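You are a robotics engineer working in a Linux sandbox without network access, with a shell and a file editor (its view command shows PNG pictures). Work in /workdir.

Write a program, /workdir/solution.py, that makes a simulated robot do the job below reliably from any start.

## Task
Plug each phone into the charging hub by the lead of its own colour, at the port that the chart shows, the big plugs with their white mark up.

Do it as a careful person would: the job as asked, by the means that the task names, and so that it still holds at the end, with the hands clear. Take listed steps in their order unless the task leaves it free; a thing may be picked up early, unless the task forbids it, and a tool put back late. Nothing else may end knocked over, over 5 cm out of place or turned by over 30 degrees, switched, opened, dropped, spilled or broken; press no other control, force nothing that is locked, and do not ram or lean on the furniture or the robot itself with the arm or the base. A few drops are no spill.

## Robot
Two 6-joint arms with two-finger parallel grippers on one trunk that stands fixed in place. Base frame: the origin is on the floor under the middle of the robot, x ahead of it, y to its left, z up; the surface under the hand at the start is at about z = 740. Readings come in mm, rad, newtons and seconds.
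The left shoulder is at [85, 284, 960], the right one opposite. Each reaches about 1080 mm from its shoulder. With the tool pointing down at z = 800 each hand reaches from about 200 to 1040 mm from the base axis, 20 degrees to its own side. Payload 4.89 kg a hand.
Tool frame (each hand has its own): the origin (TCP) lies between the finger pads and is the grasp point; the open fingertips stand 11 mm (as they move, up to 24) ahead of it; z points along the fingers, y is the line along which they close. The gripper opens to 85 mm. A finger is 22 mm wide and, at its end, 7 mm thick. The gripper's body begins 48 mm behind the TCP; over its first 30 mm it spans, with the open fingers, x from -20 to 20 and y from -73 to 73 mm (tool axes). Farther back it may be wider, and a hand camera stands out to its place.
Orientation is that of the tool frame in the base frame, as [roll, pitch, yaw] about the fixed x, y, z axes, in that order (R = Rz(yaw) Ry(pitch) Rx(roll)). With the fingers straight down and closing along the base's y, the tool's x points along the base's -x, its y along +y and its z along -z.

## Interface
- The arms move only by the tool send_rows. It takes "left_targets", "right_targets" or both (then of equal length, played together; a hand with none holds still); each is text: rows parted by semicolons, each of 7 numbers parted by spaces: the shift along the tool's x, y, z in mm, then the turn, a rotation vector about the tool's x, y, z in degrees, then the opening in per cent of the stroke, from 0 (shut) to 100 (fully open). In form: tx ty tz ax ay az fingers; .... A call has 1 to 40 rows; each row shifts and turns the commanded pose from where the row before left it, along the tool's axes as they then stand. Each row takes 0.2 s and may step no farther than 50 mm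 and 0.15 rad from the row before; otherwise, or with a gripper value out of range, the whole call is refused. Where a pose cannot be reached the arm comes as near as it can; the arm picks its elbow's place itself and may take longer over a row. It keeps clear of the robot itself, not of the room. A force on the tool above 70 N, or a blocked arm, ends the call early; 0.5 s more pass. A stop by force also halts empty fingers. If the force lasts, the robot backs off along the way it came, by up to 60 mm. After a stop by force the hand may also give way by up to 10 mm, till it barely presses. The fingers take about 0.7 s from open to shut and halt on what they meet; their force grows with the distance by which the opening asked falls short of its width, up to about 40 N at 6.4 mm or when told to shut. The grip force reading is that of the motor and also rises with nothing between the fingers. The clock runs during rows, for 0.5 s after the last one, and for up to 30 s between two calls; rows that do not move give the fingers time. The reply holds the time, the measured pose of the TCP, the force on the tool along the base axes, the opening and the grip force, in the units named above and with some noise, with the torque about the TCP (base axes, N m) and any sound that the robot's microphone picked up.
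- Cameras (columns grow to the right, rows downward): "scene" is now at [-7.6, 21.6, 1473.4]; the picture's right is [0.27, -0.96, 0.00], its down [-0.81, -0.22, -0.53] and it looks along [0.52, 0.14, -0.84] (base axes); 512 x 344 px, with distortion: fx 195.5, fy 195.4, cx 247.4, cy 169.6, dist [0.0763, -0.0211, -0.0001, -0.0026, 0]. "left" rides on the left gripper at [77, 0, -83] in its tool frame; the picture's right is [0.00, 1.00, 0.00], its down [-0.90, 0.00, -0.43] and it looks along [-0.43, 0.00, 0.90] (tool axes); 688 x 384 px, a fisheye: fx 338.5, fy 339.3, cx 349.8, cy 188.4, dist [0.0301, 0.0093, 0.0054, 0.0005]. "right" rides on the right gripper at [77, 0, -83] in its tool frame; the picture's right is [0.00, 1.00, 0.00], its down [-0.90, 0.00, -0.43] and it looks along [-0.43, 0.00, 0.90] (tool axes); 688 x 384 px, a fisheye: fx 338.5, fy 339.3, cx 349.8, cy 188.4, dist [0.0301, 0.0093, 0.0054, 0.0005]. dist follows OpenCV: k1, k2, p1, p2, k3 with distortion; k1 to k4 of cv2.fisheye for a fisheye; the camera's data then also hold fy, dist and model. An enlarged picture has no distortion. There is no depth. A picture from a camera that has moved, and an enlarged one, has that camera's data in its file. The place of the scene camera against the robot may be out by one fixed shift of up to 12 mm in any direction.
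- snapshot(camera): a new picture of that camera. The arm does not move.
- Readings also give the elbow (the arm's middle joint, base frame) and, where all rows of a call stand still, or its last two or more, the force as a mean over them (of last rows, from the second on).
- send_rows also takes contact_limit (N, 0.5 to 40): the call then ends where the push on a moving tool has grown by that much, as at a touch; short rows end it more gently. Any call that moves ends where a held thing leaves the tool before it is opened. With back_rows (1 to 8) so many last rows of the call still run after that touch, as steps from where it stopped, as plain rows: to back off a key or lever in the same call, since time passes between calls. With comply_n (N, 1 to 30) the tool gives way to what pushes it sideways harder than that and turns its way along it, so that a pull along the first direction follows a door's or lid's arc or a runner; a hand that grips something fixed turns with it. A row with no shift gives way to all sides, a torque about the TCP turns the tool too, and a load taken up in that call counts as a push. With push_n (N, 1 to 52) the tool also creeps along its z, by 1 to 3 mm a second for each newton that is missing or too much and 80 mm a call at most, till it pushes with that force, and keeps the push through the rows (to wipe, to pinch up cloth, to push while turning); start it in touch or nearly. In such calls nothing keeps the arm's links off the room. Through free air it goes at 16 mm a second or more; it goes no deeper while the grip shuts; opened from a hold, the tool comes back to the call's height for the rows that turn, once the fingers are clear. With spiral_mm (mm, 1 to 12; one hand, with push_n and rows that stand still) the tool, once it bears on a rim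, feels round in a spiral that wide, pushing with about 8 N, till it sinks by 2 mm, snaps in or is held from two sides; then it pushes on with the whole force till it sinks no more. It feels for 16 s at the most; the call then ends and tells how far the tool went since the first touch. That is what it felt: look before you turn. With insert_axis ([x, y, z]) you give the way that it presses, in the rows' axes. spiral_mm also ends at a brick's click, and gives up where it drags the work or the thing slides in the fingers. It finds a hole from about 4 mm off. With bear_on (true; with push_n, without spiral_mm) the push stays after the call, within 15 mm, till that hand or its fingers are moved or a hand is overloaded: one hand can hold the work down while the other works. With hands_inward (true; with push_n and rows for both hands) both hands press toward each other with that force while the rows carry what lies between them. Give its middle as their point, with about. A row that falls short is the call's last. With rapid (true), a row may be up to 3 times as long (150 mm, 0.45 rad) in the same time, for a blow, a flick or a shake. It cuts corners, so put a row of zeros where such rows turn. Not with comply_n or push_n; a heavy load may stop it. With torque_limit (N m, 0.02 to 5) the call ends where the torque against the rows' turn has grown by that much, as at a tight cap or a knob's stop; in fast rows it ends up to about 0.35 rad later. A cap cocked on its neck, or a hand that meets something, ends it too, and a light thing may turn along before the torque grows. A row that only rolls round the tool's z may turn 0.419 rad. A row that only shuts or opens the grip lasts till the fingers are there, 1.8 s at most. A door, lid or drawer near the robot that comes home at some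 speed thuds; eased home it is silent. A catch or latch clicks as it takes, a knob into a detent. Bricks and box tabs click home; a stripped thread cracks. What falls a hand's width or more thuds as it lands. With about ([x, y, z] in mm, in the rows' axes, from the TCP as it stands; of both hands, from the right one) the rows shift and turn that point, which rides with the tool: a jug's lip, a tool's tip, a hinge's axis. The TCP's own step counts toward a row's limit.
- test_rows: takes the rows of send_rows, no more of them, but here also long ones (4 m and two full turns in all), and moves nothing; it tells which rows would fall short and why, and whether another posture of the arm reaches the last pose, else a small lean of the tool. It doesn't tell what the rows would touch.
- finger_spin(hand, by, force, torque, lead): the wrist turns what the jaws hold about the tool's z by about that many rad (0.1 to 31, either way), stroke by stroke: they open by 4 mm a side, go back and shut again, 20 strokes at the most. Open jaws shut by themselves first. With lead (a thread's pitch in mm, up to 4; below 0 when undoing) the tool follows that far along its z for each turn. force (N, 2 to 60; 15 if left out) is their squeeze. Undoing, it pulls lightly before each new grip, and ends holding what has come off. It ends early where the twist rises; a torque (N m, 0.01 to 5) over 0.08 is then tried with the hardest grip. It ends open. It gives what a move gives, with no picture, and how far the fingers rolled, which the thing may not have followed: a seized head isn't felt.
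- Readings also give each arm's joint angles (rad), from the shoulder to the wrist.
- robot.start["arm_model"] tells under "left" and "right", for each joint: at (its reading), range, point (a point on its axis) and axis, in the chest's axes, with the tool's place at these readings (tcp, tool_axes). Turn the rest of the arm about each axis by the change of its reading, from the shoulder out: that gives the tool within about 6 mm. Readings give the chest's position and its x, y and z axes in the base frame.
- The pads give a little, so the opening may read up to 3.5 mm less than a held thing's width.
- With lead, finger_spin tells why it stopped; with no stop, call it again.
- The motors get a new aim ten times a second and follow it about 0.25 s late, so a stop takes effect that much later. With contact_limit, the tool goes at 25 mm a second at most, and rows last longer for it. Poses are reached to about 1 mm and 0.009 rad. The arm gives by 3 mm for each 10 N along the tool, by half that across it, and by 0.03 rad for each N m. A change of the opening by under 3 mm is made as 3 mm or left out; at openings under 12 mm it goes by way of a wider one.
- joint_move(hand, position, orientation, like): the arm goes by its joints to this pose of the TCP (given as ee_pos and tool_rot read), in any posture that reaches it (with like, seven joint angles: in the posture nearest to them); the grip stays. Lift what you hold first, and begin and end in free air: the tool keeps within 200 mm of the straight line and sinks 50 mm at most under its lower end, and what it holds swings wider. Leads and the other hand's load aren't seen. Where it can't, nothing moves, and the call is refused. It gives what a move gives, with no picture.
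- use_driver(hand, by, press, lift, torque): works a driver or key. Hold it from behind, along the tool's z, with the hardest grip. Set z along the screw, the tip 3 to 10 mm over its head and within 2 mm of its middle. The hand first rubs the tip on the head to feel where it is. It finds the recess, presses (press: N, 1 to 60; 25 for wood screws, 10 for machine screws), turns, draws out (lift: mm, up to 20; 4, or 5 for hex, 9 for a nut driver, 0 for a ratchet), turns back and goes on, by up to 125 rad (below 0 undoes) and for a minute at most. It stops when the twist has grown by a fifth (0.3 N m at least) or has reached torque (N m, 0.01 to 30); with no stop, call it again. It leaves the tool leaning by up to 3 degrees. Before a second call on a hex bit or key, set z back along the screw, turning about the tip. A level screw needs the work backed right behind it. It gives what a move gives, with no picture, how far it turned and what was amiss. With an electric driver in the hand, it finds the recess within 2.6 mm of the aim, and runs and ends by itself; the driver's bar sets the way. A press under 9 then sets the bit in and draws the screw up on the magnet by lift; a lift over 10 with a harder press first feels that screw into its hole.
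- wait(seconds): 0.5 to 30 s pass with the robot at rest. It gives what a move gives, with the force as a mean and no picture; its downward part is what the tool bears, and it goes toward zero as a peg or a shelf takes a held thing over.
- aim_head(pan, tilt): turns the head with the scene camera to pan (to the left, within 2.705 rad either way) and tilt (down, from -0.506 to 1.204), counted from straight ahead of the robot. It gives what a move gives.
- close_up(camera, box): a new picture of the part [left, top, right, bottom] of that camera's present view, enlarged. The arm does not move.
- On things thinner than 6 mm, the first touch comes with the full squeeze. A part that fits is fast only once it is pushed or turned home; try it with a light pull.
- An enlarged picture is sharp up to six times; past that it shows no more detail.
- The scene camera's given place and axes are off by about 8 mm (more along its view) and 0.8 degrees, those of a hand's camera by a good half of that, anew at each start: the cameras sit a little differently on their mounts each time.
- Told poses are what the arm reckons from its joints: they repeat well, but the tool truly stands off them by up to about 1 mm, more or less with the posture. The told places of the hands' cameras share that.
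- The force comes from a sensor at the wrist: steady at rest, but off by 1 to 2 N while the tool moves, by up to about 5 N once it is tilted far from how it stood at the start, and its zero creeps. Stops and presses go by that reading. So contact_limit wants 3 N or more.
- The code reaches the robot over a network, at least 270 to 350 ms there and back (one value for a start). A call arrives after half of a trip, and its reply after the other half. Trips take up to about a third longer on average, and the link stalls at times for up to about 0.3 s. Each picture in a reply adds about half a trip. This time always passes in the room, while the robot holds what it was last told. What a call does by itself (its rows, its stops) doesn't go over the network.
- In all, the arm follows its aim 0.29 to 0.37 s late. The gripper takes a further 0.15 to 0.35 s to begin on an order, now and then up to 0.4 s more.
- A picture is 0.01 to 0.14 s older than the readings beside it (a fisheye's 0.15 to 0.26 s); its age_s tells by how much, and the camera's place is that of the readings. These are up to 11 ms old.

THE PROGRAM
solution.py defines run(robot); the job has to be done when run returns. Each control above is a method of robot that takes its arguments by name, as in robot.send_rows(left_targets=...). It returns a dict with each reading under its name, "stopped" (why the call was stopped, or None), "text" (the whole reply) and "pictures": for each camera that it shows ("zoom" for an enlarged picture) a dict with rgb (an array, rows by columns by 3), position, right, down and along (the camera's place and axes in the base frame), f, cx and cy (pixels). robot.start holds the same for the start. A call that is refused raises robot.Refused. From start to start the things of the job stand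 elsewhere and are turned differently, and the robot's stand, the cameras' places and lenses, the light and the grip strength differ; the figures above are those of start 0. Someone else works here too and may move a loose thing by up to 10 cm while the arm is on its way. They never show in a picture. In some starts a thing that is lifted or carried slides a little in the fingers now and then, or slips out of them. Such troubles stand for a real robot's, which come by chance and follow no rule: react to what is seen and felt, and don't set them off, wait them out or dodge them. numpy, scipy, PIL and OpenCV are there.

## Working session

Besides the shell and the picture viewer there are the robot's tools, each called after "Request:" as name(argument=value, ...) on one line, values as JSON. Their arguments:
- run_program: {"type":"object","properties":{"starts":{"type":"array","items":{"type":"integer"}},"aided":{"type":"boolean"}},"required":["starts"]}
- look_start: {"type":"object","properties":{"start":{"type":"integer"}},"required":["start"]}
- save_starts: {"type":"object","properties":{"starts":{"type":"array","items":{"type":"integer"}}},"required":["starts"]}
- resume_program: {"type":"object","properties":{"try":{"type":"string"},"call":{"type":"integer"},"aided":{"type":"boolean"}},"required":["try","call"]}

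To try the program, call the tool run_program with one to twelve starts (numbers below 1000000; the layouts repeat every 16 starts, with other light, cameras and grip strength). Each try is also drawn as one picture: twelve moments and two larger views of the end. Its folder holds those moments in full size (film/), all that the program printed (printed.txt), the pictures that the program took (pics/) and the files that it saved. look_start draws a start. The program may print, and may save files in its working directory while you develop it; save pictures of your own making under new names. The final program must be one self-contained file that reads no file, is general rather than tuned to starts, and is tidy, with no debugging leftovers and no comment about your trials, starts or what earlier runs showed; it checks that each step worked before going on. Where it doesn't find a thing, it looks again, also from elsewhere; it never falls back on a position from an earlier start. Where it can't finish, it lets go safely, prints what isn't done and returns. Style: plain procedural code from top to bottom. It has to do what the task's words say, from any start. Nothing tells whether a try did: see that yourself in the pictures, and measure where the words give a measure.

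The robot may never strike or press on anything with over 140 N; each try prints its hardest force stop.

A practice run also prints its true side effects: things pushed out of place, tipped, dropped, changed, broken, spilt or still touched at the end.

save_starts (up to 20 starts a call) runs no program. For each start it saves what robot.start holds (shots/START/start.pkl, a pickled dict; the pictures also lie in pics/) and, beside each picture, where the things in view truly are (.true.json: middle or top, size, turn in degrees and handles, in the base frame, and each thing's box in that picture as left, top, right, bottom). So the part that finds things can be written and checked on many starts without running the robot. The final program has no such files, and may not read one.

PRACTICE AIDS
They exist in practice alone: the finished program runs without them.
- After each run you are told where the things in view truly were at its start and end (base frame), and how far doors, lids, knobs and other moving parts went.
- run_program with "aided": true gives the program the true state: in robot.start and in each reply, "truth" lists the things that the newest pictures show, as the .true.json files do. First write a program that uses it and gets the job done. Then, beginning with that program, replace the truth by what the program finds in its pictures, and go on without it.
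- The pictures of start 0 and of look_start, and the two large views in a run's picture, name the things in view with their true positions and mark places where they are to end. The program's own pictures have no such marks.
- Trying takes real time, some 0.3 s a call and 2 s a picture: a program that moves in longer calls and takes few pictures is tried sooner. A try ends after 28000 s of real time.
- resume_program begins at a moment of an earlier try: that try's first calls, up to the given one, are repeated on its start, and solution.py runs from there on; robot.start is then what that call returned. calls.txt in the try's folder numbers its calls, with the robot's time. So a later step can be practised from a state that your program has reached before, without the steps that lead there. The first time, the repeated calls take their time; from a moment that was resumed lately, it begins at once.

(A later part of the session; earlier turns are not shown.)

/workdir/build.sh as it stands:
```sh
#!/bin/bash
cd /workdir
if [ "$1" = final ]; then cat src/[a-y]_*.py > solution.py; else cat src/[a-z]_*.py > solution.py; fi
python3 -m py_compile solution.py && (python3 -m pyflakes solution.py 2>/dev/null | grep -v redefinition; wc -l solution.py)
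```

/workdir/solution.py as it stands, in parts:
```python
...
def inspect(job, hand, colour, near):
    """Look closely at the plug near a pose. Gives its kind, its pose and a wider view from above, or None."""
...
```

```bash
cd /workdir && cat src/e_setup.py src/f_find.py
```

```text
# ---------------------------------------------------------------- getting to know the table

def head_view(job, pan, tilt, box):
    """An enlarged view from the head; the box is in focal lengths from the picture's middle."""
    keep_reply(job, job["robot"].aim_head(pan=pan, tilt=tilt))
    lens = job["robot"].start["pictures"]["scene"]
    return enlarge(job, "scene", np.array(box) * lens["f"] + [lens["cx"], lens["cy"]] * 2)


def digits_plane(row):
    return shifted(row, [DIGITS_BEHIND, 0, HUB_HEIGHT])


def row_under(digits):
    return shifted(digits, [-DIGITS_BEHIND, 0, -HUB_HEIGHT])


def find_hub(job):
    """Rough pose of the row frame, from the head."""
    for pan, tilt in ((0, 0.9), (0.3, 0.85), (-0.3, 0.85), (0, 0.7), (0, 1.1)):
        view = head_view(job, pan, tilt, [-0.62, -0.5, 0.62, 0.35])
        digits = find_digits(view, digits_plane(job["row"]), (220, 400), range(-24, 25, 4))
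        if digits is not None:
            job["row"] = row_under(digits)
            return
    raise Stuck("the hub was not found")


def digits_heading(views, feet, mount):
    """Axes square to the line on which the hub's numbers stand, from where each uncorrected view had their feet."""
    corrected = [dict(view, pose=nudged(view["told"], mount)) for view in views]
    feet = np.array([from_frame(new["pose"], to_frame(old["pose"], points))
                     for old, new, points in zip(views, corrected, feet)])
    left = crossing(corrected, feet[:, 0])[0] - crossing(corrected, feet[:, -1])[0]
    return axes_of(np.degrees(np.arctan2(-left[0], left[1])))


def calibrate(job, hand):
    """Find how the hand's camera sits on its mount, and the row frame. Gives the shapes of the hub's numbers."""
    views, sightings, feet, glyphs = [], [], [], None
    for yaw, pitch, away in CALIBRATION_VIEWS:
        plane = digits_plane(job["row"])
        put_camera(job, hand, plane[0] + plane[1] @ axes_of(yaw, pitch + 12) @ UP * away, yaw, pitch)
        view = look(job, hand, plane[0], 135)
        plane = find_digits(view, plane, (40, 45), range(-6, 7, 2))
        digits = plane and hub_digits(view, plane)
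        if not digits:
            continue
        if not views:
            job["row"], glyphs = row_under(plane), [glyph for _, _, glyph in digits]
        views.append(view)
        sightings.append(np.array([middle for middle, _, _ in digits]))
        feet.append(np.array([foot for _, foot, _ in digits]))
        if len(views) >= 6:
            mount, middles, misfit = fit_mount(views, sightings)
            if misfit < 0.3:
                job["mount"][hand] = mount
                job["row"] = row_under((middles.mean(axis=0), digits_heading(views, feet, mount)))
                return glyphs
    raise Stuck(f"the {hand} camera could not be calibrated on the hub")


def find_ports(job, glyphs):
    """Read the chart and note which socket of the hub each big plug belongs in."""
    head = job["robot"].start["pictures"]["scene"]["position"]
    for behind, height, half in CHART_VIEWS:
        ray = from_frame(job["row"], [behind, 0, height]) - head
        pan, tilt = np.arctan2(ray[1], ray[0]), np.arctan2(-ray[2], np.hypot(ray[0], ray[1]))
        ports = read_chart(head_view(job, float(pan), float(tilt), np.array([-1, -0.68, 1, 0.68]) * half), glyphs)
        if ports:
            print("Chart:", ", ".join(f"{colour} {port + 1}" for colour, port in ports.items()))
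            for colour, port in ports.items():
                job["sockets"][colour, "big"] = shifted(job["row"], [0, (2 - port) * PORT_PITCH, SOCKET_HEIGHT])
            return
    raise Stuck("the chart could not be read")


def find_phones(job, colours):
    """Note the sockets of the phones of these colours."""
    for hand, left, height in PHONE_VIEWS:
        put_camera(job, hand, from_frame(job["row"], [-20, left, height]))
        view = look(job, hand, from_frame(job["row"], [60, left, PHONE_TOP]), 190)
        sockets = {colour: find_phone(view, colour, job["row"]) for colour in colours}
        job["sockets"].update({(colour, "small"): socket for colour, socket in sockets.items() if socket})
        colours = [colour for colour in colours if not sockets[colour]]
        if not colours:
            return


def measure_socket(job, hand, plug):
    """Exact pose of a plug's socket as this hand sees it, or None."""
    if (hand, plug) in job["measured"]:
        return job["measured"][hand, plug]
    socket = job["sockets"][plug]
    views, rims = [], []
    for offset in ([-125, 40, 150], [-125, -40, 150], [-140, 0, 130], [-110, 65, 160], [-110, -65, 160]):
        put_camera(job, hand, from_frame(socket, offset), pitch=12)
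        view = look(job, hand, socket[0], 28)
        rim = find_rim(view, socket, plug[1], 9)
        for other, other_rim in zip(views, rims):
            point, miss = crossing([view, other], [rim, other_rim]) if rim is not None else (None, np.inf)
            if miss < 0.5 and distance(point, socket[0]) < 8:
                job["measured"][hand, plug] = point, socket[1]
                return point, socket[1]
        if rim is not None:
            views.append(view)
            rims.append(rim)
    if plug[1] == "small":
        find_phones(job, [plug[0]])
    return None

# ---------------------------------------------------------------- finding the loose plugs

def seated_pose(socket, kind):
    return shifted(socket, [-PLUGS[kind]["half"][0], 0, 0])


def short_of_home(socket, kind, pose):
    """How far a plug that stands in the socket has still to go; None if it is not in the socket."""
    offset, axes = chained(inverse(seated_pose(socket, kind)), pose)
    inside = -offset[0] < PLUGS[kind]["tongue"] and np.linalg.norm(offset[1:]) < 3 and axes.trace() > 2.9
    return -offset[0] if inside else None


def loose_kinds(job, colour):
    return [kind for kind in PLUGS if (colour, kind) not in job["seated"]]


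def mate_of(plug):
    return plug[0], MATE[plug[1]]


def lying_on(job, colour):
    return {upper for upper, lower, _ in job["crossings"] if lower == colour}


def count_near(point, points, reach):
    return sum(distance(point, other) < reach for other in points)


def plugs_on_map(job, colour, white):
    """Poses of the loose plugs of a colour. They are told apart by the white mark and by where they were last seen."""
    plane, grid, labels, _ = job["map"]
    plugs = [(colour, kind) for kind in loose_kinds(job, colour)]
    spots = spot_plugs(labels, colour, plane, grid, len(plugs) + 2) if plugs else []
    spots.sort(key=lambda spot: 0.2 * count_near(spot[1][0], job["missed"], 15) - spot[0])
    poses = [pose for _, pose in spots[:len(plugs)]]
    likeness = np.zeros((len(poses), len(plugs)))
    for (i, pose), (j, plug) in product(enumerate(poses), enumerate(plugs)):
        x, y, _ = np.moveaxis(abs(to_frame(pose, from_frame(plane, grid))), -1, 0)
        marked = white[(x < 7) & (y < 6)].sum() > 15
        stayed = plug in job["loose"] and distance(job["loose"][plug][0][:2], pose[0][:2]) < 15
        likeness[i, j] = 2 * (marked == (plug[1] == "big")) + 3 * stayed
    return {plugs[j]: poses[i] for i, j in zip(*linear_sum_assignment(-likeness))}


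def survey(job, hand):
    """Map the leads on the mat from above, and note where the loose plugs lie."""
    row = job["row"]
    plane, grid = shifted(row, [-175, -30, 4.5]), grid_of(190, 470, 1.0)
    labels, free, white = (np.zeros(grid.shape[:2], np.uint8) for _ in range(3))
    fixed = [from_frame(row, box_corners([1, -420, 0], [150, 420, PHONE_TOP + 2]))]
    fixed += [from_frame(seated_pose(job["sockets"][plug], plug[1]), box_corners([-18, -11, -6], [14, 11, 6]))
              for plug in job["seated"]]
    aside = SURVEY_SHIFTS[job["searches"] % len(SURVEY_SHIFTS)]
    put_camera(job, hand, from_frame(row, [-170, 30 * SIDE[hand] - 20, 450]) + aside, pitch=-15)
    for left in (290, -290, 0):
        view = look(job, hand, from_frame(plane, [0, left, 0]), 215)
        for piece in fixed:
            cv2.fillConvexPoly(view["labels"], cv2.convexHull(np.int32(project(view, piece))), 0)
        pale = np.uint8(view["rgb"].min(axis=2) > 0.7 * view["rgb"].max(axis=2))
        for whole, image in ((labels, view["labels"]), (free, view["mat"]), (white, pale)):
            part, covered = flattened(view, image, plane, grid)
            whole[covered] = part[covered]
    job["map"] = plane, grid, labels, cv2.morphologyEx(free, cv2.MORPH_CLOSE, np.ones((3, 3)))
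    job["crossings"] = cord_crossings(labels, plane, grid)
    job["loose"] = {plug: pose for colour in COLOURS for plug, pose in plugs_on_map(job, colour, white).items()}
    for plug in job["pushed"] - {*job["seated"], *job["loose"]}:
        job["loose"][plug] = seated_pose(job["sockets"][plug], plug[1])


def inspect(job, hand, colour, near):
    """Look closely at the plug near a pose. Gives its kind, its pose and a wider view from above, or None."""
    across = near[1][:, 1] * (1 if near[1][:, 1] @ [-1, 0.3 * SIDE[hand], 0] > 0 else -1)
    put_camera(job, hand, near[0] + 200 * UP, pitch=-14)
    above, around = look(job, hand, near[0], 50), look(job, hand, from_frame(near, [-45, 0, 0]), 115)
    for aside in (100 * across, -80 * across, -90 * near[1][:, 0]):
        put_camera(job, hand, near[0] + 190 * UP + aside, pitch=-14 - max(aside[0], 0) / 8)
        found = measure_plug([above, look(job, hand, near[0], 50)], colour, loose_kinds(job, colour), near[0])
        if found:
            return *found, around
    job["missed"].append(near[0])
    return None


def socket_of(job, hand, plug):
    return job["measured"].get((hand, plug), job["sockets"][plug])


def see_in_socket(job, hand, plug):
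    """The pose of a plug that is seen in its socket, and by how much it stands out; or None."""
    (colour, kind), socket = plug, socket_of(job, hand, plug)
    home = seated_pose(socket, kind)
    face = from_frame(socket, box_corners([-0.5, -40, -10], [50, 40, 10]))
    for aside in (0, 45, -45):
        put_camera(job, hand, from_frame(home, [-12, aside, 175]), pitch=-10)
        view = look(job, hand, from_frame(home, [-6, 0, 0]), 36)
        outline = outline_near(view, colour, home[0], [face])
        if len(outline) <= 40:
            continue
        pose, explained = fit_plug([view], [outline], kind, home, [3, 2, 1, 2, 2, 3])
        if explained > 30:
            short = short_of_home(socket, kind, pose)
            if short is None or kind == "big" and not mark_shows(view, pose):
                return None
            return pose, max(bare_tongue(view, kind, pose), short - 1.2)
    return None


# ---------------------------------------------------------------- where to take hold and where to lay down

def hits_row(job, hold, opening):
    """Whether the fingers or the links above them would meet the hub, a phone or a seated plug."""
    below = max(SOCKET_HEIGHT - to_frame(job["row"], hold[0])[2], 0)
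    links = from_frame(level(hold), grid_of(12, opening / 2 + 12 + 0.5 * below, 2.0))
    fingers = from_frame(level(hold), grid_of(12, opening / 2 + 8 + 0.3 * below, 2.0))
    return to_frame(job["row"], links)[..., 0].max() > -1 or any(
        (abs(to_frame(job["sockets"][plug], fingers)[..., :2]) < [34, 9]).all(axis=-1).any() for plug in job["seated"])


def body_holds(kind, pose):
    """Ways to take a plug by its body: by its sides, or by its faces where it stands on edge.

    A hold has the plug turned in the fingers by its turn, and is ready if the plug can be pushed in so.
    """
    yaw, pitch, roll = angles_of(pose[1])
    on_edge = ON_EDGE < abs(roll) < 180 - ON_EDGE
    turn = 90 * np.sign(roll) if on_edge else 180 * round(roll / 180)
    lean = np.clip(roll - turn, -12, 12) * (abs(roll - turn) > 5)
    axes = axes_of(yaw, np.clip(pitch, -25, 25), lean)
    span = 2 * abs(to_frame((pose[0], axes), from_frame(pose, plug_pieces(kind)[0]))).max(axis=0)
    ready = turn == 0 and abs(pitch) < 30
    width = 2 * PLUGS[kind]["half"][2 if on_edge else 1]
    return [{"pose": (from_frame(pose, [along, 0, 0]), axes), "opening": span[1] + play, "depth": span[2] / 2 + 2.5,
             "width": width, "turn": turn, "back": -along, "ready": ready and -9 < along < 0}
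            for alongs in ((-GRIP_BACK[kind], -4.5, -6.5, -8.5), (2, -12, 7, -16, 12, 16))
            for play in (7, 4.5) for along in alongs]


def cord_holds(job, strand):
    return [{"pose": place, "opening": 14.0, "depth": to_frame(job["row"], place[0])[2] + 3, "width": None, "turn": 0,
             "back": 25 + 4 * i, "ready": False} for i, (place, shows) in enumerate(strand[:-4]) if shows]


def cords_around(view, part, pose):
    """The stretch of a lead's own cord behind a pose, and points half a mm apart on all other cords there."""
    colour, kind = part
    itself = np.zeros_like(view["labels"])
    for piece in plug_pieces(kind)[:2] if kind in PLUGS else ():
        cv2.fillConvexPoly(itself, cv2.convexHull(np.int32(project(view, from_frame(pose, piece)))), 1)
    size = 2 * int(1.5 / pixel_size(view, pose[0])) + 1
    itself = cv2.dilate(itself, np.ones((size, size))) & (view["labels"] == LABEL[colour])
    grid = grid_of(100, 100, 0.5) - [55, 0, 0]
    labels, _ = flattened(view, np.where(itself, 0, view["labels"]).astype(np.uint8), level(pose), grid)
    points, own = from_frame(level(pose), grid[labels > 0]), labels[labels > 0] == LABEL[colour]
    strand = follow_cord(points[own], 0.25, pose, 130)
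    line = [from_frame(level(pose), [-21, 0, 0])] + [place[0] for place, _ in strand]
    return strand, points[~(own & (cdist(points, line).min(axis=1) < 5))]


def choose_hold(job, part, pose, view):
    """The best way to take a lead at or behind a pose, with no other cord under or between the fingers; or None.

    Where a cord lies over the plug ahead of the fingers, the hold tells how far to back out from under it.
    """
    kind = part[1]
    strand, others = cords_around(view, part, pose)
    ahead, aside, _ = to_frame(level(pose), others).T
    holds = (body_holds(kind, pose) if kind in PLUGS else []) + cord_holds(job, strand)
    for hold in holds:
        x, y, _ = to_frame(level(hold["pose"]), others).T
        covered = (abs(x) < FINGER_WIDTH / 2 + 1) & (abs(y) < hold["opening"] / 2 + FINGER_THICKNESS + 0.5)
        hold["clutter"] = (max(covered.sum() / 4 - 6, 0) + 0.05 * max(hold["back"] - 60, 0)
                           + 12 * count_near(hold["pose"][0], job["refused"], 5)
                           + 1000 * (hits_row(job, hold["pose"], hold["opening"]) or not in_reach(hold["pose"][0])))
        over = (x > 0) & (ahead < 26) & (abs(aside) < 11)
        hold["back_out"] = min(34 - ahead[over].min(), 50) if kind in PLUGS and over.sum() > 20 else 0.0
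    best = min(holds, key=lambda hold: hold["clutter"], default=None)
    return best if best and best["clutter"] < MOST_CLUTTER else None


def clear_room(job, colour):
    """For each point of the map, how far it lies from the mat's edge and from all leads but the one of this colour."""
    _, _, labels, free = job["map"]
    own = cv2.dilate(np.uint8(labels == LABEL[colour]), np.ones((9, 9))) & np.isin(labels, (0, LABEL[colour]))
    return cv2.distanceTransform(np.pad(free | own, 1), cv2.DIST_L2, 5)[1:-1, 1:-1]


def room_at(job, room, pose, half):
    """The least room along a line through a pose."""
    plane, grid = job["map"][:2]
    pixels = grid[0, 0, :2] - to_frame(plane, from_frame(pose, np.outer([-1, -0.5, 0, 0.5, 1], [half, 0, 0])))[:, :2]
    return map_coordinates(room, pixels.T, order=1).min()


def clear_cord(job, plug):
    """A pose on a plug's cord with a clear stretch behind it, near the middle of the cord; and its cost. Or None."""
    plane, grid, labels, _ = job["map"]
    room, points = clear_room(job, plug[0]), from_frame(plane, grid[labels == LABEL[plug[0]]])
    places = []
    for i, (pose, shows) in enumerate(follow_cord(points, 1.0, job["loose"][plug], 330)):
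        if shows and in_reach(pose[0]) and abs(heading_of(job, pose)) < 110:
            cost = abs(25 + 4 * i - CORD_LENGTH / 2) / 3 - min(room_at(job, room, pose, 10), 22)
            places.append((cost + 20 * count_near(pose[0], job["missed"], 45), shifted(pose, [30, 0, -2])))
    return min(places, key=lambda place: place[0], default=None)


def heading_of(job, pose):
    return angles_of(job["row"][1].T @ pose[1])[0]


def bearing(job, start, end):
    x, y, _ = (end - start) @ job["row"][1]
    return np.degrees(np.arctan2(y, x))


def cord_root(socket):
    """Where the cord of a seated plug begins to bend, and which way it runs there."""
    return nudged(socket, [-60, 0, -SOCKET_HEIGHT, 0, 0, 180])


def mat_points(job, step):
    return [from_frame(job["row"], [x, y, 4]) for x in range(-268, -79, step) for y in range(-440, 381, step)]


def easy_place(job, hand):
    return shifted(job["row"], [-130, 60 * SIDE[hand], 4])


def pick_cost(job, room, plug, pose):
    """How hard it will be to take a plug up from this pose and bring it to its socket."""
    reach = min(max(strain(hand, pose[0]) + 0.08, strain(hand, job["sockets"][plug][0])) for hand in HANDS)
    x, clearance = to_frame(job["row"], pose[0])[0], room_at(job, room, pose, 24)
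    return (2000 * max(reach - 1, 0) + 10 * max(34 - clearance, 0) + max(50 - clearance, 0)
            + 2 * max(-225 - x, x + 85, 0) + 8 * max(abs(heading_of(job, pose)) - 105, 0))


def free_place(job, hand, plug, root):
    """A clear place for a held plug to which its cord runs from a root the way it curls by itself; or None."""
    room, curl, places = clear_room(job, plug[0]), CURL[plug[1]], []
    for point in mat_points(job, 10):
        direction, span = bearing(job, root[0], point), distance(point, root[0])
        bend = curl * wrapped(heading_of(job, root) - direction)
        if 25 < bend < 90 and 250 < span + bend < 350 and strain(hand, point) < 0.97:
            place = point, job["row"][1] @ axes_of(direction - curl * min(bend, 50))
            places.append((pick_cost(job, room, plug, place) + 0.3 * abs(span + bend - 310), place))
    return min(places, key=lambda place: place[0], default=(0, None))[1]


def landing(way):
    """Where the small plug comes to lie when a lead that hangs from its big plug is laid along a way."""
    return from_frame(way, [-62, -27, 0]), way[1] @ axes_of(195)


def ways_for(job, hand, yaws, turned=False):
    """Poses on the mat over which this hand can begin to lay a hanging lead, with x the way it is laid.

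    A hand that is turned off the way begins farther back.
    """
    begin = -2 * HANGING_BEHIND if turned else 0
    for way in product(mat_points(job, 12), [job["row"][1] @ axes_of(yaw) for yaw in yaws]):
        ends = from_frame(way, [[begin, 0, HANG_HEIGHT], [PAY_OUT, 0, HANGING_LENGTH - PAY_OUT]])
        if max(strain(hand, point) for point in ends) < 1 and to_frame(job["row"], ends)[:, 0].min() > -290:
            yield way


def edge_cost(job, colour, way):
    """The risk that a loose lead which lies on this one comes along and is laid over the table's edge."""
    laden = any(len(loose_kinds(job, upper)) == 2 for upper in lying_on(job, colour))
    return 3 * laden * max(-170 - to_frame(job["row"], landing(way)[0])[0], 0)


def way_to_socket(job, hand, colour):
    """The way along which to lay a lead whose big plug is on its way to the hub.

    The small plug is to land on a clear place, from where the cord reaches the hub in one easy bend.
    """
    room, root, plans = clear_room(job, colour), cord_root(job["sockets"][colour, "big"])[0], []
    for way in ways_for(job, hand, (45, 60, 75, 90, 110)):
        far = landing(way)
        span, bend = distance(far[0], root), heading_of(job, way) - bearing(job, far[0], root)
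        misfit = 6 * max(abs(span - 270) - 30, 0) + 4 * max(abs(bend - 28) - 18, 0)
        misfit += 0.2 * abs(span - 265) + 0.2 * abs(bend - 20)
        picking = pick_cost(job, room, (colour, "small"), far) if misfit < 400 else 3000
        plans.append((misfit + picking + edge_cost(job, colour, way), way))
    return min(plans, key=lambda plan: plan[0])[1]


def way_to_rest(job, hand, part, turned):
    """The way along which to lay a lead into a loop that has the mark up, and the place for the held part."""
    room, (yaws, *loop), plans = clear_room(job, part[0]), LOOPS[part[1]], []
    loop = [(np.array([x, y, 0.0]), axes_of(yaw)) for x, y, yaw in loop]
    for way in ways_for(job, hand, yaws, turned):
        end, big, *others = (chained(way, pose) for pose in loop)
        x, y, _ = to_frame(job["row"], [pose[0] for pose in (end, big, *others)]).T
        cost = 6 * np.maximum(abs(x + 185) - [65, 95, 95, 100], 0).sum() + 10 * np.maximum(abs(y + 35) - 370, 0).sum()
        cost += 4000 * max(strain(hand, end[0]) - 0.97, 0) + edge_cost(job, part[0], way)
        plans.append((cost + (pick_cost(job, room, (part[0], "big"), big) if cost < 300 else 3000), way, end))
    return min(plans, key=lambda plan: plan[0])[1:]
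```

```bash
cd /workdir && cat src/g_work.py src/h_plan.py src/z_dev.py
```

```text
# ---------------------------------------------------------------- gripping and plugging in

def rise(job, hand):
    move(job, hand, [shifted(job["aim"][hand], [0, 0, -24])], step=8, rest=0)
    move(job, hand, [raised(job["aim"][hand], job["row"][0][2] + TRAVEL_HEIGHT + TIP_AHEAD)], step=20, rest=0)


def let_go(job, hand):
    """Take the load off the arm, open the fingers a little and rise."""
    move(job, hand, [tool_now(job, hand)], step=4, rest=1)
    move(job, hand, [], max(job["readings"][hand + "_width"] + 7, 14), rest=5)
    rise(job, hand)


def grip(job, hand, part, pose, hold):
    """Take the lead as the hold says. Gives the pose of the part in the tool frame, or None."""
    place = hold["pose"]
    if not (can_reach(job, hand, [tool_at(place, hold["depth"])])
            and travel(job, hand, tool_at(place, -34), hold["opening"])):
        return None
    view = look(job, hand, pose[0] if hold["width"] else place[0], 34)
    if hold["width"]:
        seen = measure_held(view, *part, tool_now(job, hand), hold["opening"], pose)
        if seen is None or distance(seen[0], pose[0]) > 4:
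            return None
        place, pose = (place[0] + seen[0] - pose[0], place[1]), (seen[0], pose[1])
    elif (flattened(view, view["labels"], place, grid_of(8, 5, 0.5))[0] == LABEL[part[0]]).mean() < 0.15:
        job["refused"].append(place[0])
        return None
    if not move(job, hand, [tool_at(place, hold["depth"] - 13)], step=12, rest=0, contact_limit=4):
        move(job, hand, [tool_at(place, hold["depth"])], step=2.5, rest=0, contact_limit=3.5)
    move(job, hand, [shifted(job["aim"][hand], [0, 0, -0.6])], rest=1)
    depth = TIP_AHEAD - to_frame(place, tool_now(job, hand)[0])[2]
    if depth < (1.0 if hold["ready"] else -1.5):
        job["refused"].append(place[0])
        rise(job, hand)
        return None
    move(job, hand, [], 0, rest=7)
    width = job["readings"][hand + "_width"]
    if not (abs(width - hold["width"]) < 1.6 if hold["width"] else 0.8 < width < 8):
        job["refused"].append(place[0])
        let_go(job, hand)
        return None
    job["width"], job["lost"] = hold["width"] and width, False
    held = chained(inverse(tool_now(job, hand)), pose)
    if not hold["width"]:
        return held
    return held[0] * [1, 0, 1], FINGERS_DOWN @ axes_of(0, angles_of(pose[1])[1] - angles_of(place[1])[1], hold["turn"])


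def still_held(job, hand):
    """Whether the fingers hold what they took. A cord is too thin to tell that by their opening."""
    return not job["lost"] and (not job["width"] or abs(job["readings"][hand + "_width"] - job["width"]) < 2)


def hang(job, hand, covered):
    """Lift the held lead till it hangs free of the others. Tells whether it does.

    One that is covered by a plugged cord is first drawn forward, so that that cord slides off its stiff end.
    """
    start = job["aim"][hand]
    heading = level((start[0], start[1] @ FINGERS_DOWN))[1]
    for forward in (covered, not covered, covered):
        x, y, z = to_frame(job["row"], start[0] + 100 * forward * heading[:, 0])
        x, y = np.clip(x, -230, -40) if forward else -130, np.clip(y, -360, 280)
        tops = [from_frame(job["row"], [x, y + SIDE[hand] * nearer, HANG_HEIGHT]) for nearer in range(0, 400, 20)]
        top = min(tops, key=lambda point: max(strain(hand, point), 1))
        points = [from_frame(job["row"], [x, y, z + 70]), top] if forward else [top]
        goals = [raised(job["aim"][hand], start[0][2] + 50)] + [(point, heading @ FINGERS_DOWN) for point in points]
        if not move(job, hand, goals, step=20, contact_limit=LIFT_FORCE) or not still_held(job, hand):
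            return still_held(job, hand)
        move(job, hand, [raised((job["aim"][hand][0] - 80 * UP, job["aim"][hand][1]), start[0][2] + 50)], step=10)
    return False


def pay_out(job, hand, way, turn, length, behind):
    """Set the hanging plug on the mat and tip it over by moving along the way. Tells whether the lead is still held.

    The hand is turned off the way by the turn. The plug hangs this length below it and this far behind it.
    """
    yaw = np.clip(wrapped(angles_of(way[1])[0] + turn), -WRIST_RANGE, WRIST_RANGE)
    way = way[0] + behind * (axes_of(yaw) - way[1])[:, 0], way[1]
    glide(job, hand, from_frame(way, [-10, 0, HANG_HEIGHT - 4]), yaw)
    goals = [(from_frame(way, [along, 0, length - along]), axes_of(yaw) @ FINGERS_DOWN) for along in (-10, PAY_OUT)]
    return still_held(job, hand) and not move(job, hand, goals, step=12, rest=0) and still_held(job, hand)


def carry(job, hand, goal):
    """Carry what is held over the leads till the tool is at the goal. Gives the reason if it was stopped."""
    height = job["row"][0][2] + CARRY_HEIGHT + TIP_AHEAD
    return move(job, hand, [raised(job["aim"][hand], height), raised(goal, height), goal], step=20, contact_limit=8)


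def lay_down(job, hand, held, place):
    """Lay the held part on a place, or as near to it as the hand gets, and let go."""
    axes = place[1] @ axes_of(-angles_of(FINGERS_DOWN @ held[1])[0]) @ FINGERS_DOWN
    for share in (0, 0.3, 0.6, 1):
        goal = place[0] + share * (easy_place(job, hand)[0] - place[0]) - axes @ held[0], axes
        stop = carry(job, hand, (goal[0] + 12 * UP, axes))
        if stop != OUT_OF_REACH:
            break
    if stop:
        here = job["aim"][hand]
        goal = np.array([*here[0][:2], goal[0][2]]), here[1]
    move(job, hand, [goal], step=4, rest=0, contact_limit=3.5)
    move(job, hand, [(job["aim"][hand][0] + UP, job["aim"][hand][1])], rest=1)
    let_go(job, hand)


def held_pose(job, hand, plug, held):
    """The held plug's pose in the tool frame as the camera shows it now; None if it cannot be plugged in so."""
    tool = tool_now(job, hand)
    expected = chained(tool, held)
    view = look(job, hand, from_frame(expected, [-3, 0, 0]), 30)
    pose = measure_held(view, *plug, tool, job["readings"][hand + "_width"], expected)
    if pose is None or plug[1] == "big" and not mark_shows(view, pose):
        return None
    point, axes = chained(inverse(tool), pose)
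    pitch = angles_of(FINGERS_DOWN @ axes)[1]
    if PLUGS[plug[1]]["half"][0] - point[0] < FINGER_WIDTH / 2 + 1 or abs(pitch) > 15:
        return None
    return point, FINGERS_DOWN @ axes_of(pitch=pitch)


def tool_for(plug, held, socket, depth, aside=(0, 0)):
    """The tool's pose with the held plug's tip this deep in the socket."""
    tip = PLUGS[plug[1]]["half"][0] + PLUGS[plug[1]]["tongue"]
    return chained(shifted(socket, [depth - tip, *aside]), inverse(held))


def line_up(job, hand, plug, held, socket, aside):
    """Bring the held plug's tip just before its socket. Gives the aim that makes up for the arm's error."""
    before = tool_for(plug, held, socket, -3, aside)
    move(job, hand, [before], step=6)
    aside = aside + 0.7 * ((before[0] - tool_now(job, hand)[0]) @ socket[1])[1:]
    move(job, hand, [tool_for(plug, held, socket, -2, aside)], rest=0)
    return aside


def push_home(job, hand, plug, held, socket, aside=(0, 0)):
    """Push the held plug into its socket, gently at first. Tells whether it went home."""
    tongue = PLUGS[plug[1]]["tongue"]
    job["heard"].discard("snap")
    job["pushed"].add(plug)
    for force, least in ((14, 0.8), (26, 2.5), (38, tongue - 1)):
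        beyond = tool_for(plug, held, socket, tongue + 3 + 0.35 * force, aside)
        move(job, hand, [beyond], step=1.2, rest=1, contact_limit=force)
        depth = (tool_now(job, hand)[0] - tool_for(plug, held, socket, 0)[0]) @ socket[1][:, 0]
        if "snap" in job["heard"] and socket[1][:, 0] @ job["readings"][hand + "_ft_force"] < 1:
            return True
        if depth < least:
            move(job, hand, [tool_for(plug, held, socket, -14, aside)], step=3)
            return False
    return True


def plug_in(job, hand, plug, held, socket):
    """Carry the held plug to its socket and push it home. Tells whether it went home."""
    if carry(job, hand, tool_for(plug, held, socket, -14)):
        return False
    for aside in AIMS:
        held = still_held(job, hand) and held_pose(job, hand, plug, held)
        if not held:
            return False
        if push_home(job, hand, plug, held, socket, line_up(job, hand, plug, held, socket, np.array(aside))):
            return True
    del job["measured"][hand, plug]
    job["faults"][hand, plug] += 1
    return False


def press_home(job, hand, plug, pose):
    """Take a plug that stands a little out of its socket, straighten it and push it in."""
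    hold = choose_hold(job, plug, pose, look(job, hand, from_frame(pose, [-45, 0, 0]), 115))
    held = hold and hold["ready"] and grip(job, hand, plug, pose, hold)
    if held:
        size = PLUGS[plug[1]]
        mouth = from_frame(chained(tool_now(job, hand), held), [size["half"][0], 0, 0]), job["sockets"][plug][1]
        goals = [tool_for(plug, held, mouth, size["tongue"] + depth) for depth in (0, 14)]
        move(job, hand, goals, step=1.2, contact_limit=32)
        let_go(job, hand)


def is_seated(job, hand, plug):
    """Whether a plug is seen to sit in its socket. One that stands a little out is pushed home."""
    seen = see_in_socket(job, hand, plug)
    for _ in range(2):
        if seen and seen[1] > FLUSH_GAP:
            press_home(job, hand, plug, seen[0])
            seen = see_in_socket(job, hand, plug)
    return bool(seen) and seen[1] < SEATED_GAP


def find_part(job, hand, part, near):
    """Look closely at a plug or a stretch of cord. Gives its pose and a wide view of it, or None."""
    colour, kind = part
    if kind not in PLUGS:
        job["missed"].append(near[0])
        put_camera(job, hand, from_frame(near, [-45, 0, 200]), pitch=-14)
        return near, look(job, hand, from_frame(near, [-45, 0, 0]), 115)
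    found = inspect(job, hand, colour, near)
    if found and found[0] != kind:
        job["loose"][part] = job["loose"].get(mate_of(part), job["sockets"][part])
        job["loose"][mate_of(part)] = found[1]
        job["faults"][part] -= 0.7
        return None
    return found and found[1:]


def take(job, hand, part, near, undo):
    """Look closely at a part of a lead, grip it and draw it free.

    Gives the hold and the part's pose in the tool frame, or None. A big plug that lies on its edge or on its
    mark is left, so that its lead is turned over from the other end.
    """
    colour, kind = part
    found = find_part(job, hand, part, near)
    if not found:
        return None
    pose, view = found
    short = short_of_home(socket_of(job, hand, part), kind, pose) if kind in PLUGS else None
    if short is not None and short < SEATED_GAP and not undo:
        job["seated"][part] = hand
        return None
    if kind == "big":
        job["rolls"][colour] = angles_of(pose[1])[2]
    hold = choose_hold(job, part, pose, view)
    most_roll = 135 if mate_of(part) in job["seated"] else ON_EDGE
    if hold is None or kind == "big" and abs(job["rolls"][colour]) > most_roll:
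        job["faults"][part] += 1
        return None
    job["unchecked"] = set(job["seated"])
    held = grip(job, hand, part, pose if kind in PLUGS else hold["pose"], hold)
    if held is None:
        job["faults"][hand, part] += 1
        return None
    back, force = (hold["back_out"], LIFT_FORCE) if short is None else (26, UNPLUG_FORCE)
    move(job, hand, [shifted(job["aim"][hand], [back, 0, 0])], step=4, rest=0, contact_limit=force)
    return hold, held


def lay_out(job, hand, part, hold, to_socket):
    """Lift the held lead free of the others and land its far end, with the white mark up.

    Gives the way that it was laid and, unless the held end goes to its socket, a place for that end; or None.
    """
    colour, kind = part
    over = kind == "small" and abs(wrapped(job["rolls"][colour] + hold["turn"])) > 100
    if to_socket:
        way, end = way_to_socket(job, hand, colour), None
    else:
        way, end = way_to_rest(job, hand, part, over or hold["turn"])
    turn, length, behind = -hold["turn"], HANGING_LENGTH - max(hold["back"] - 25, 0), HANGING_BEHIND
    if kind not in PLUGS:
        turn, length, behind = angles_of(way[1].T @ end[1])[0], 330, 0
    elif over:
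        turn, end = turn + 180, nudged(end, [0, 0, 37, TURN_OVER_LEAN, 0, 0])
    if not hang(job, hand, any(len(loose_kinds(job, upper)) < 2 for upper in lying_on(job, colour))):
        return None
    job["rolls"][colour] = 0
    for name in LOOPS:
        job["faults"][colour, name] = 0
    return (way, end) if pay_out(job, hand, way, turn, length, behind) else None


def handle(job, part, near):
    """Take a lead by a plug or by its cord, and bring it a step nearer to being plugged in. Gives the hand that did it.

    What cannot be plugged in as it is held is laid on a clear place. A seated plug is pulled out, to begin its
    lead anew.
    """
    undo = job["seated"].pop(part, None)
    kinds = loose_kinds(job, part[0])
    hand = part[1] == kinds[0] and (undo or best_hand(job, part, [near, job["sockets"][part]]))
    socket = measure_socket(job, hand, part) if hand else None
    hand = hand or undo or best_hand(job, part, [near]) or min(HANDS, key=lambda hand: strain(hand, near[0]))
    hold, held = take(job, hand, part, near, undo) or (None, None)
    if hold is None:
        if undo:
            job["seated"][part] = undo
        return hand
    to_socket, place = socket is not None and hold["ready"], None
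    if len(kinds) == 1:
        root = cord_root(job["sockets"][mate_of(part)])
    elif laid := lay_out(job, hand, part, hold, to_socket):
        root, place = laid
    else:
        to_socket, place = False, level(shifted(near, [-80 * bool(undo), 0, 0]))
    if to_socket and plug_in(job, hand, part, held, socket):
        let_go(job, hand)
        if is_seated(job, hand, part):
            job["seated"][part] = hand
    elif job["lost"]:
        let_go(job, hand)
    else:
        lay_down(job, hand, held, place or free_place(job, hand, part, root) or level(near))
    return hand

# ---------------------------------------------------------------- the order of work

def finished_cord(job, colour):
    """Roughly where a lead's cord will lie once both of its plugs are in."""
    big, small = (to_frame(job["row"], job["sockets"][colour, kind][0])[1] for kind in PLUGS)
    share = np.linspace(0, 1, 60)
    depth = 35 + 0.85 * np.sqrt(max(CORD_LENGTH ** 2 - (big - small) ** 2, 0)) / 2 * np.sin(np.pi * share)
    left = big + (small - big) * (share - 0.5 * np.sin(2 * np.pi * share) / (2 * np.pi))
    return from_frame(job["row"], np.c_[-depth, left, 0 * share])


def crowding(job, colour, cord, reach):
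    """Near 1 where a cord passes within a reach of the loose big plug of a colour, else near 0."""
    if (colour, "big") not in job["loose"]:
        return 0.0
    gaps = np.linalg.norm((cord - job["loose"][colour, "big"][0])[:, :2], axis=1)
    return 1 / (1 + (gaps.min(initial=1000) / reach) ** 6)


def hindrance(job, first, second):
    """How hard it makes it to get at the big plugs if one lead is done before another."""
    plane, grid, labels, _ = job["map"]
    lying = from_frame(plane, grid[labels == LABEL[second]])
    return crowding(job, first, lying, 21) + crowding(job, second, finished_cord(job, first), 32)


def burden(job, first, second):
    """How likely the lead that is lifted first takes the second along. A short end that lies on it slips off easily."""
    ends = [job["loose"][second, kind][0] for kind in PLUGS if (second, kind) in job["loose"]]
    overhangs = [min([150] + [distance(point, end) for end in ends])
                 for upper, lower, point in job["crossings"] if (upper, lower) == (second, first)]
    woven = first in lying_on(job, second)
    return (1 + woven) * len(overhangs) * sum(0.15 + overhang / 300 for overhang in overhangs)


def next_lead(job):
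    """The colour to work on, or None. A lead that is begun is finished first, unless it has long given trouble."""
    labels = job["map"][2]
    colours = [colour for colour in COLOURS if (colour, "small") in job["sockets"] and loose_kinds(job, colour)
               and job["tries"][colour] < MOST_TRIES and (labels == LABEL[colour]).sum() > 100]
    costs = {pair: hindrance(job, *pair) + burden(job, *pair) for pair in permutations(colours, 2)}
    urgency = {colour: 10 * (len(loose_kinds(job, colour)) == 1) - 15 * (job["tries"][colour] // 8)
               for colour in colours}
    order = min(permutations(colours), key=lambda order: sum(costs[pair] for pair in combinations(order, 2))
                + sum(place * urgency[colour] for place, colour in enumerate(order)))
    return order[0] if order else None


def next_part(job, colour):
    """Where to take a lead and where that is, or None: by the plug that is to go in next, unless that keeps failing."""
    kinds, options = loose_kinds(job, colour), []
    for kind in PLUGS:
        plug = colour, kind
        if plug in job["seated"]:
            options.append((3.5, plug, seated_pose(job["sockets"][plug], kind)))
        elif plug in job["loose"]:
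            options.append((0 if kind == kinds[0] else 1.5, plug, job["loose"][plug]))
            cord = len(kinds) == 2 and clear_cord(job, plug)
            if cord:
                options.append((3.4 + cord[0] / 100, (colour, "cord to " + kind), cord[1]))
    return min(options, key=lambda option: option[0] + job["faults"][option[1]])[1:] if options else None


def check_seated(job):
    """Look again at the seated plugs that the work since may have pulled at."""
    job["heard"].discard("pop")
    plugs = sorted(job["unchecked"], key=lambda plug: job["sockets"][plug][0][1])
    for plug in sorted(plugs, key=lambda plug: job["seated"][plug] != job["working"]):
        hand = job["seated"].pop(plug)
        if is_seated(job, hand, plug):
            job["seated"][plug] = hand
    job["unchecked"] = set()


def plug_all(job):
    """Map the leads and take the next step, till all plugs are seen to be in or no lead is left to try."""
    hand = "right"
    while True:
        if "pop" in job["heard"] or len(job["seated"]) == len(job["sockets"]):
            check_seated(job)
        if len(job["seated"]) == len(job["sockets"]):
            return
        for _ in SURVEY_SHIFTS:
            survey(job, hand)
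            colour = next_lead(job)
            if colour and all((colour, kind) in job["loose"] for kind in loose_kinds(job, colour)):
                break
            job["searches"] += 1
        if colour is None:
            check_seated(job)
            return
        job["tries"][colour] += 1
        step = next_part(job, colour)
        if step:
            job["faults"][step[0]] += 1
            hand = handle(job, *step)


def run(robot):
    job = new_job(robot)
    try:
        for hand in HANDS:
            park(job, hand)
        find_hub(job)
        for hand in HANDS:
            glyphs = calibrate(job, hand)
        find_phones(job, COLOURS)
        park(job, job["working"])
        find_ports(job, glyphs)
        plug_all(job)
    except (Stuck, robot.Refused) as reason:
        print("Stopped:", reason)
        for hand in HANDS:
            if job["opening"][hand] == 0:
                lay_down(job, hand, (TIP_AHEAD * UP, FINGERS_DOWN), easy_place(job, hand))
    if job["working"]:
        park(job, job["working"])
    missing = [f"{kind} {colour}" for colour in COLOURS for kind in PLUGS if (colour, kind) not in job["seated"]]
    print("Not plugged in: " + ", ".join(missing) if missing else "All ten plugs are in.")

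# ================= development tail
import time as _time, pickle as _pickle, traceback as _tb
np.set_printoptions(precision=1, suppress=True, linewidth=200)
_LOG = open("dev.txt", "w")
_J = {}
def _p(*a):
    t = _J["job"]["readings"]["time"] if "job" in _J else 0
    print("%6.1f" % t, *a, file=_LOG, flush=True)
def _fmt(x):
    if isinstance(x, tuple) and len(x) == 2 and isinstance(x[1], np.ndarray) and x[1].shape == (3, 3):
        ax = x[1] if x[1][2, 2] > -0.3 or x[1][1, 1] < 0 else FINGERS_DOWN @ x[1]
        p = x[0] if abs(x[0][2]) < 100 or "job" not in _J else to_frame(_J["job"]["row"], x[0])
        return "<%s %s>" % (p, np.array(angles_of(ax)))
    if isinstance(x, dict):
        return "{..}" if "rgb" in x or "robot" in x else "{" + ", ".join("%s:%s" % (_fmt(k), _fmt(v)) for k, v in x.items()) + "}"
    if isinstance(x, (tuple, list)):
        return "(" + " ".join(_fmt(i) for i in x) + ")"
    if isinstance(x, float):
        return "%.2f" % x
    if isinstance(x, np.ndarray) and x.size > 12:
        return "[..]"
    return str(x)
def _wrap(name, pre=False):
    if name not in globals():
        return
    f = globals()[name]
    def g(*a, **k):
        if pre:
            _p(">>", name, _fmt(a[1:]))
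        r = f(*a, **k)
        _p("  ", name, _fmt([x for x in a if isinstance(x, str) or isinstance(x, tuple) and isinstance(x[0], str)]), "->", _fmt(r))
        return r
    globals()[name] = g
for _n in ("measure_socket", "inspect", "grip", "carry", "held_pose", "push_home", "choose_hold", "is_seated", "see_in_socket", "plug_in", "hang", "pay_out", "can_reach"):
    _wrap(_n)
for _n in ("lay_down", "handle", "press_home"):
    _wrap(_n, True)
_move = move
def move(job, hand, goals, opening=None, **k):
    r = _move(job, hand, goals, opening, **k)
    R = job["readings"]
    if k.get("contact_limit", 0) > 9 or r or opening == 0 or k.get("step", 40) == 6:
        t = tool_pose(R, hand)
        _p("       mv", hand[0], to_frame(job["row"], t[0]), "err", (t[0] - goals[-1][0]) if goals else "", "F", np.array(R[hand + "_ft_force"]), "w", R[hand + "_width"], k.get("contact_limit"), (r or "").replace("the force on the tool changed by as much as was asked; the commanded pose now lies on the row's line, as far along as the tool got", "limit")[:90], [l for l in R["text"].splitlines() if l.startswith("heard")] or "")
    elif "heard" in R["text"]:
        _p("       heard", [l for l in R["text"].splitlines() if l.startswith("heard")])
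    return r
_new_job = new_job
def new_job(robot):
    _J["job"] = _new_job(robot)
    _J["n"] = 0; _J["views"] = []
    return _J["job"]
_enlarge = enlarge
def enlarge(job, camera, box):
    v = _enlarge(job, camera, box)
    _J["views"].append({"cam": camera, "told": v["told"], "pose": v["pose"], "f": v["f"], "centre": v["centre"], "time": job["readings"]["time"],
                        "tool": None if camera == "scene" else tool_pose(job["readings"], camera), "width": job["readings"].get(camera + "_width")})
    _p("       pic", len(_J["views"]) - 1)
    return v
_calibrate = calibrate
def calibrate(job, hand):
    r = _calibrate(job, hand)
    _p("calibrated", hand, np.round(job["mount"][hand], 2).tolist(), job["row"][0], "%.2f" % angles_of(job["row"][1])[0])
    return r
_survey = survey
def survey(job, *a, **k):
    r = _survey(job, *a, **k)
    plane, grid, lab = job["map"][:3]
    im = np.array([[40, 40, 40], [0, 0, 255], [0, 140, 255], [0, 255, 255], [255, 80, 0], [255, 0, 160]], np.uint8)[lab]
    h, w = (np.array(lab.shape) - 1) // 2
    for plug, p in job["loose"].items():
        px = [(int(w - a[1]), int(h - a[0])) for a in to_frame(plane, [p[0], p[0] + p[1][:, 0] * 25])]
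        cv2.line(im, px[0], px[1], (255, 255, 255), 1); cv2.putText(im, plug[1][0].upper(), (px[0][0] + 10, px[0][1]), 0, .5, (255, 255, 255))
    for plug in job["seated"]:
        a = to_frame(plane, job["sockets"][plug][0])
        cv2.putText(im, plug[0][0].upper(), (int(w - a[1]) - 5, 14), 0, .5, (255, 255, 255))
    cv2.putText(im, "%d t=%.0f" % (_J["n"], job["readings"]["time"]), (5, im.shape[0] - 8), 0, .7, (255, 255, 255), 2)
    cv2.imwrite("map_%02d.png" % _J["n"], im)
    _p("survey", _J["n"], " ".join("%s.%s%s" % (k[0][:3], k[1][0], np.r_[to_frame(job["row"], p[0])[:2], angles_of(p[1])[0]].round().astype(int)) for k, p in job["loose"].items()))
    _p("crossings", " ".join("%s/%s" % (u[0], l[0]) for u, l, _ in job["crossings"]))
    _pickle.dump({k: job[k] for k in ("row", "sockets", "map", "loose", "seated", "tries", "faults") if k != "map"} | {"map": (plane, None, *job["map"][2:])}, open("state_%02d.pkl" % _J["n"], "wb"))
    _J["n"] += 1
    return r
_way_to_socket, _way_to_rest = way_to_socket, way_to_rest
def way_to_socket(*a):
    way = _way_to_socket(*a)
    _p("expect far", _fmt(landing(way)))
    return way
def way_to_rest(*a):
    way, end = _way_to_rest(*a)
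    x, y, yaw = LOOPS[a[2][1]][2]
    _p("expect far", _fmt(nudged(way, [x, y, 0, 0, 0, yaw])), "end", _fmt(end))
    return way, end
_run = run
def run(robot):
    try:
        _run(robot)
    except Exception:
        _p(_tb.format_exc()); print(_tb.format_exc()[-600:])
    job = _J["job"]
    survey(job, "right")
    park(job, "right")
    _pickle.dump({"views": _J["views"], **{k: job[k] for k in ("row", "sockets", "mount", "measured", "camera")}}, open("dev.pkl", "wb"))
    print("time", job["readings"]["time"], "seated", len(job["seated"]), "tries", {k[:3]: v for k, v in job["tries"].items() if v > 2})
```

```bash
cd /workdir && ./build.sh final && cat > chk.py <<'EOF'
import ast, builtins, symtable, sys, inspect
src = open("solution.py").read()
top = symtable.symtable(src, "s", "exec")
glob = {s.get_name() for s in top.get_symbols() if s.is_assigned() or s.is_imported() or s.is_namespace()}
used = set()
def walk(t):
    for s in t.get_symbols():
        if s.is_global() and s.is_referenced() or t is top and s.is_referenced():
            used.add(s.get_name())
            if s.get_name() not in glob and not hasattr(builtins, s.get_name()):
                print("undefined", s.get_name(), "in", t.get_name())
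        if t is not top and s.is_local() and not s.is_referenced() and s.get_name() != "_" and not s.get_name().startswith("."):
            if not any(s.get_name() in [x.get_name() for x in c.get_symbols()] for c in t.get_children()):
                print("unused local", s.get_name(), "in", t.get_name())
        if t is not top and s.is_local() and s.get_name() in glob:
            print("shadows", s.get_name(), "in", t.get_name())
    for c in t.get_children():
        walk(c)
walk(top)
print("unused globals", glob - used)
import solution
tree = ast.parse(src)
for n in ast.walk(tree):
    if isinstance(n, ast.Call) and isinstance(n.func, ast.Name) and inspect.isfunction(getattr(solution, n.func.id, None)):
        if any(isinstance(a, ast.Starred) for a in n.args) or any(k.arg is None for k in n.keywords):
            continue
        try:
            inspect.signature(getattr(solution, n.func.id)).bind(*n.args, **{k.arg: 0 for k in n.keywords})
        except TypeError as e:
            print("call", n.func.id, n.lineno, e)
keys = {n.slice.value for n in ast.walk(tree) if isinstance(n, ast.Subscript) and isinstance(n.value, ast.Name) and n.value.id == "job" and isinstance(n.slice, ast.Constant)}
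import re
have = set(re.findall(r'^        "(\w+)":', src[src.index("def new_job"):src.index("getting to know")], re.M))
print("job keys missing", keys - have, "unused", have - keys)
print("max line", max(map(len, src.splitlines())))
EOF
python3 chk.py; ./build.sh
```

```text
1595 solution.py
shadows name in colour_labels
unused local low in chart_lines
unused local high in chart_lines
shadows i in chart_lines
shadows i in read_chart
shadows i in lambda
unused local turn in plug_pieces
unused local view in sharpened
unused local x in sharpened
unused local y in sharpened
shadows i in sharpened
unused local pose in errors
unused local colour in measure_plug
unused local plane in measure_plug
unused local grid in measure_plug
unused local middle in measure_plug
unused local kind in measure_held
unused local tool in measure_held
unused local finger in measure_held
unused local plane in cord_crossings
unused local grid in cord_crossings
unused local parts in cord_crossings
unused local stats in cord_crossings
unused local line in cord_crossings
unused local opening in rows_text
shadows i in move
unused local mount in digits_heading
unused local view in find_phones
unused local job in loose_kinds
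unused local colour in loose_kinds
unused local colour in lying_on
shadows i in plugs_on_map
unused local span in body_holds
unused local ready in body_holds
unused local width in body_holds
unused local job in cord_holds
shadows i in cord_holds
shadows i in clear_cord
unused local job in mat_points
unused local length in pay_out
unused local mouth in press_home
shadows name in lay_out
unused local ends in burden
unused local point in burden
unused local labels in next_lead
unused globals {'run'}
job keys missing set() unused set()
max line 120
1700 solution.py
```

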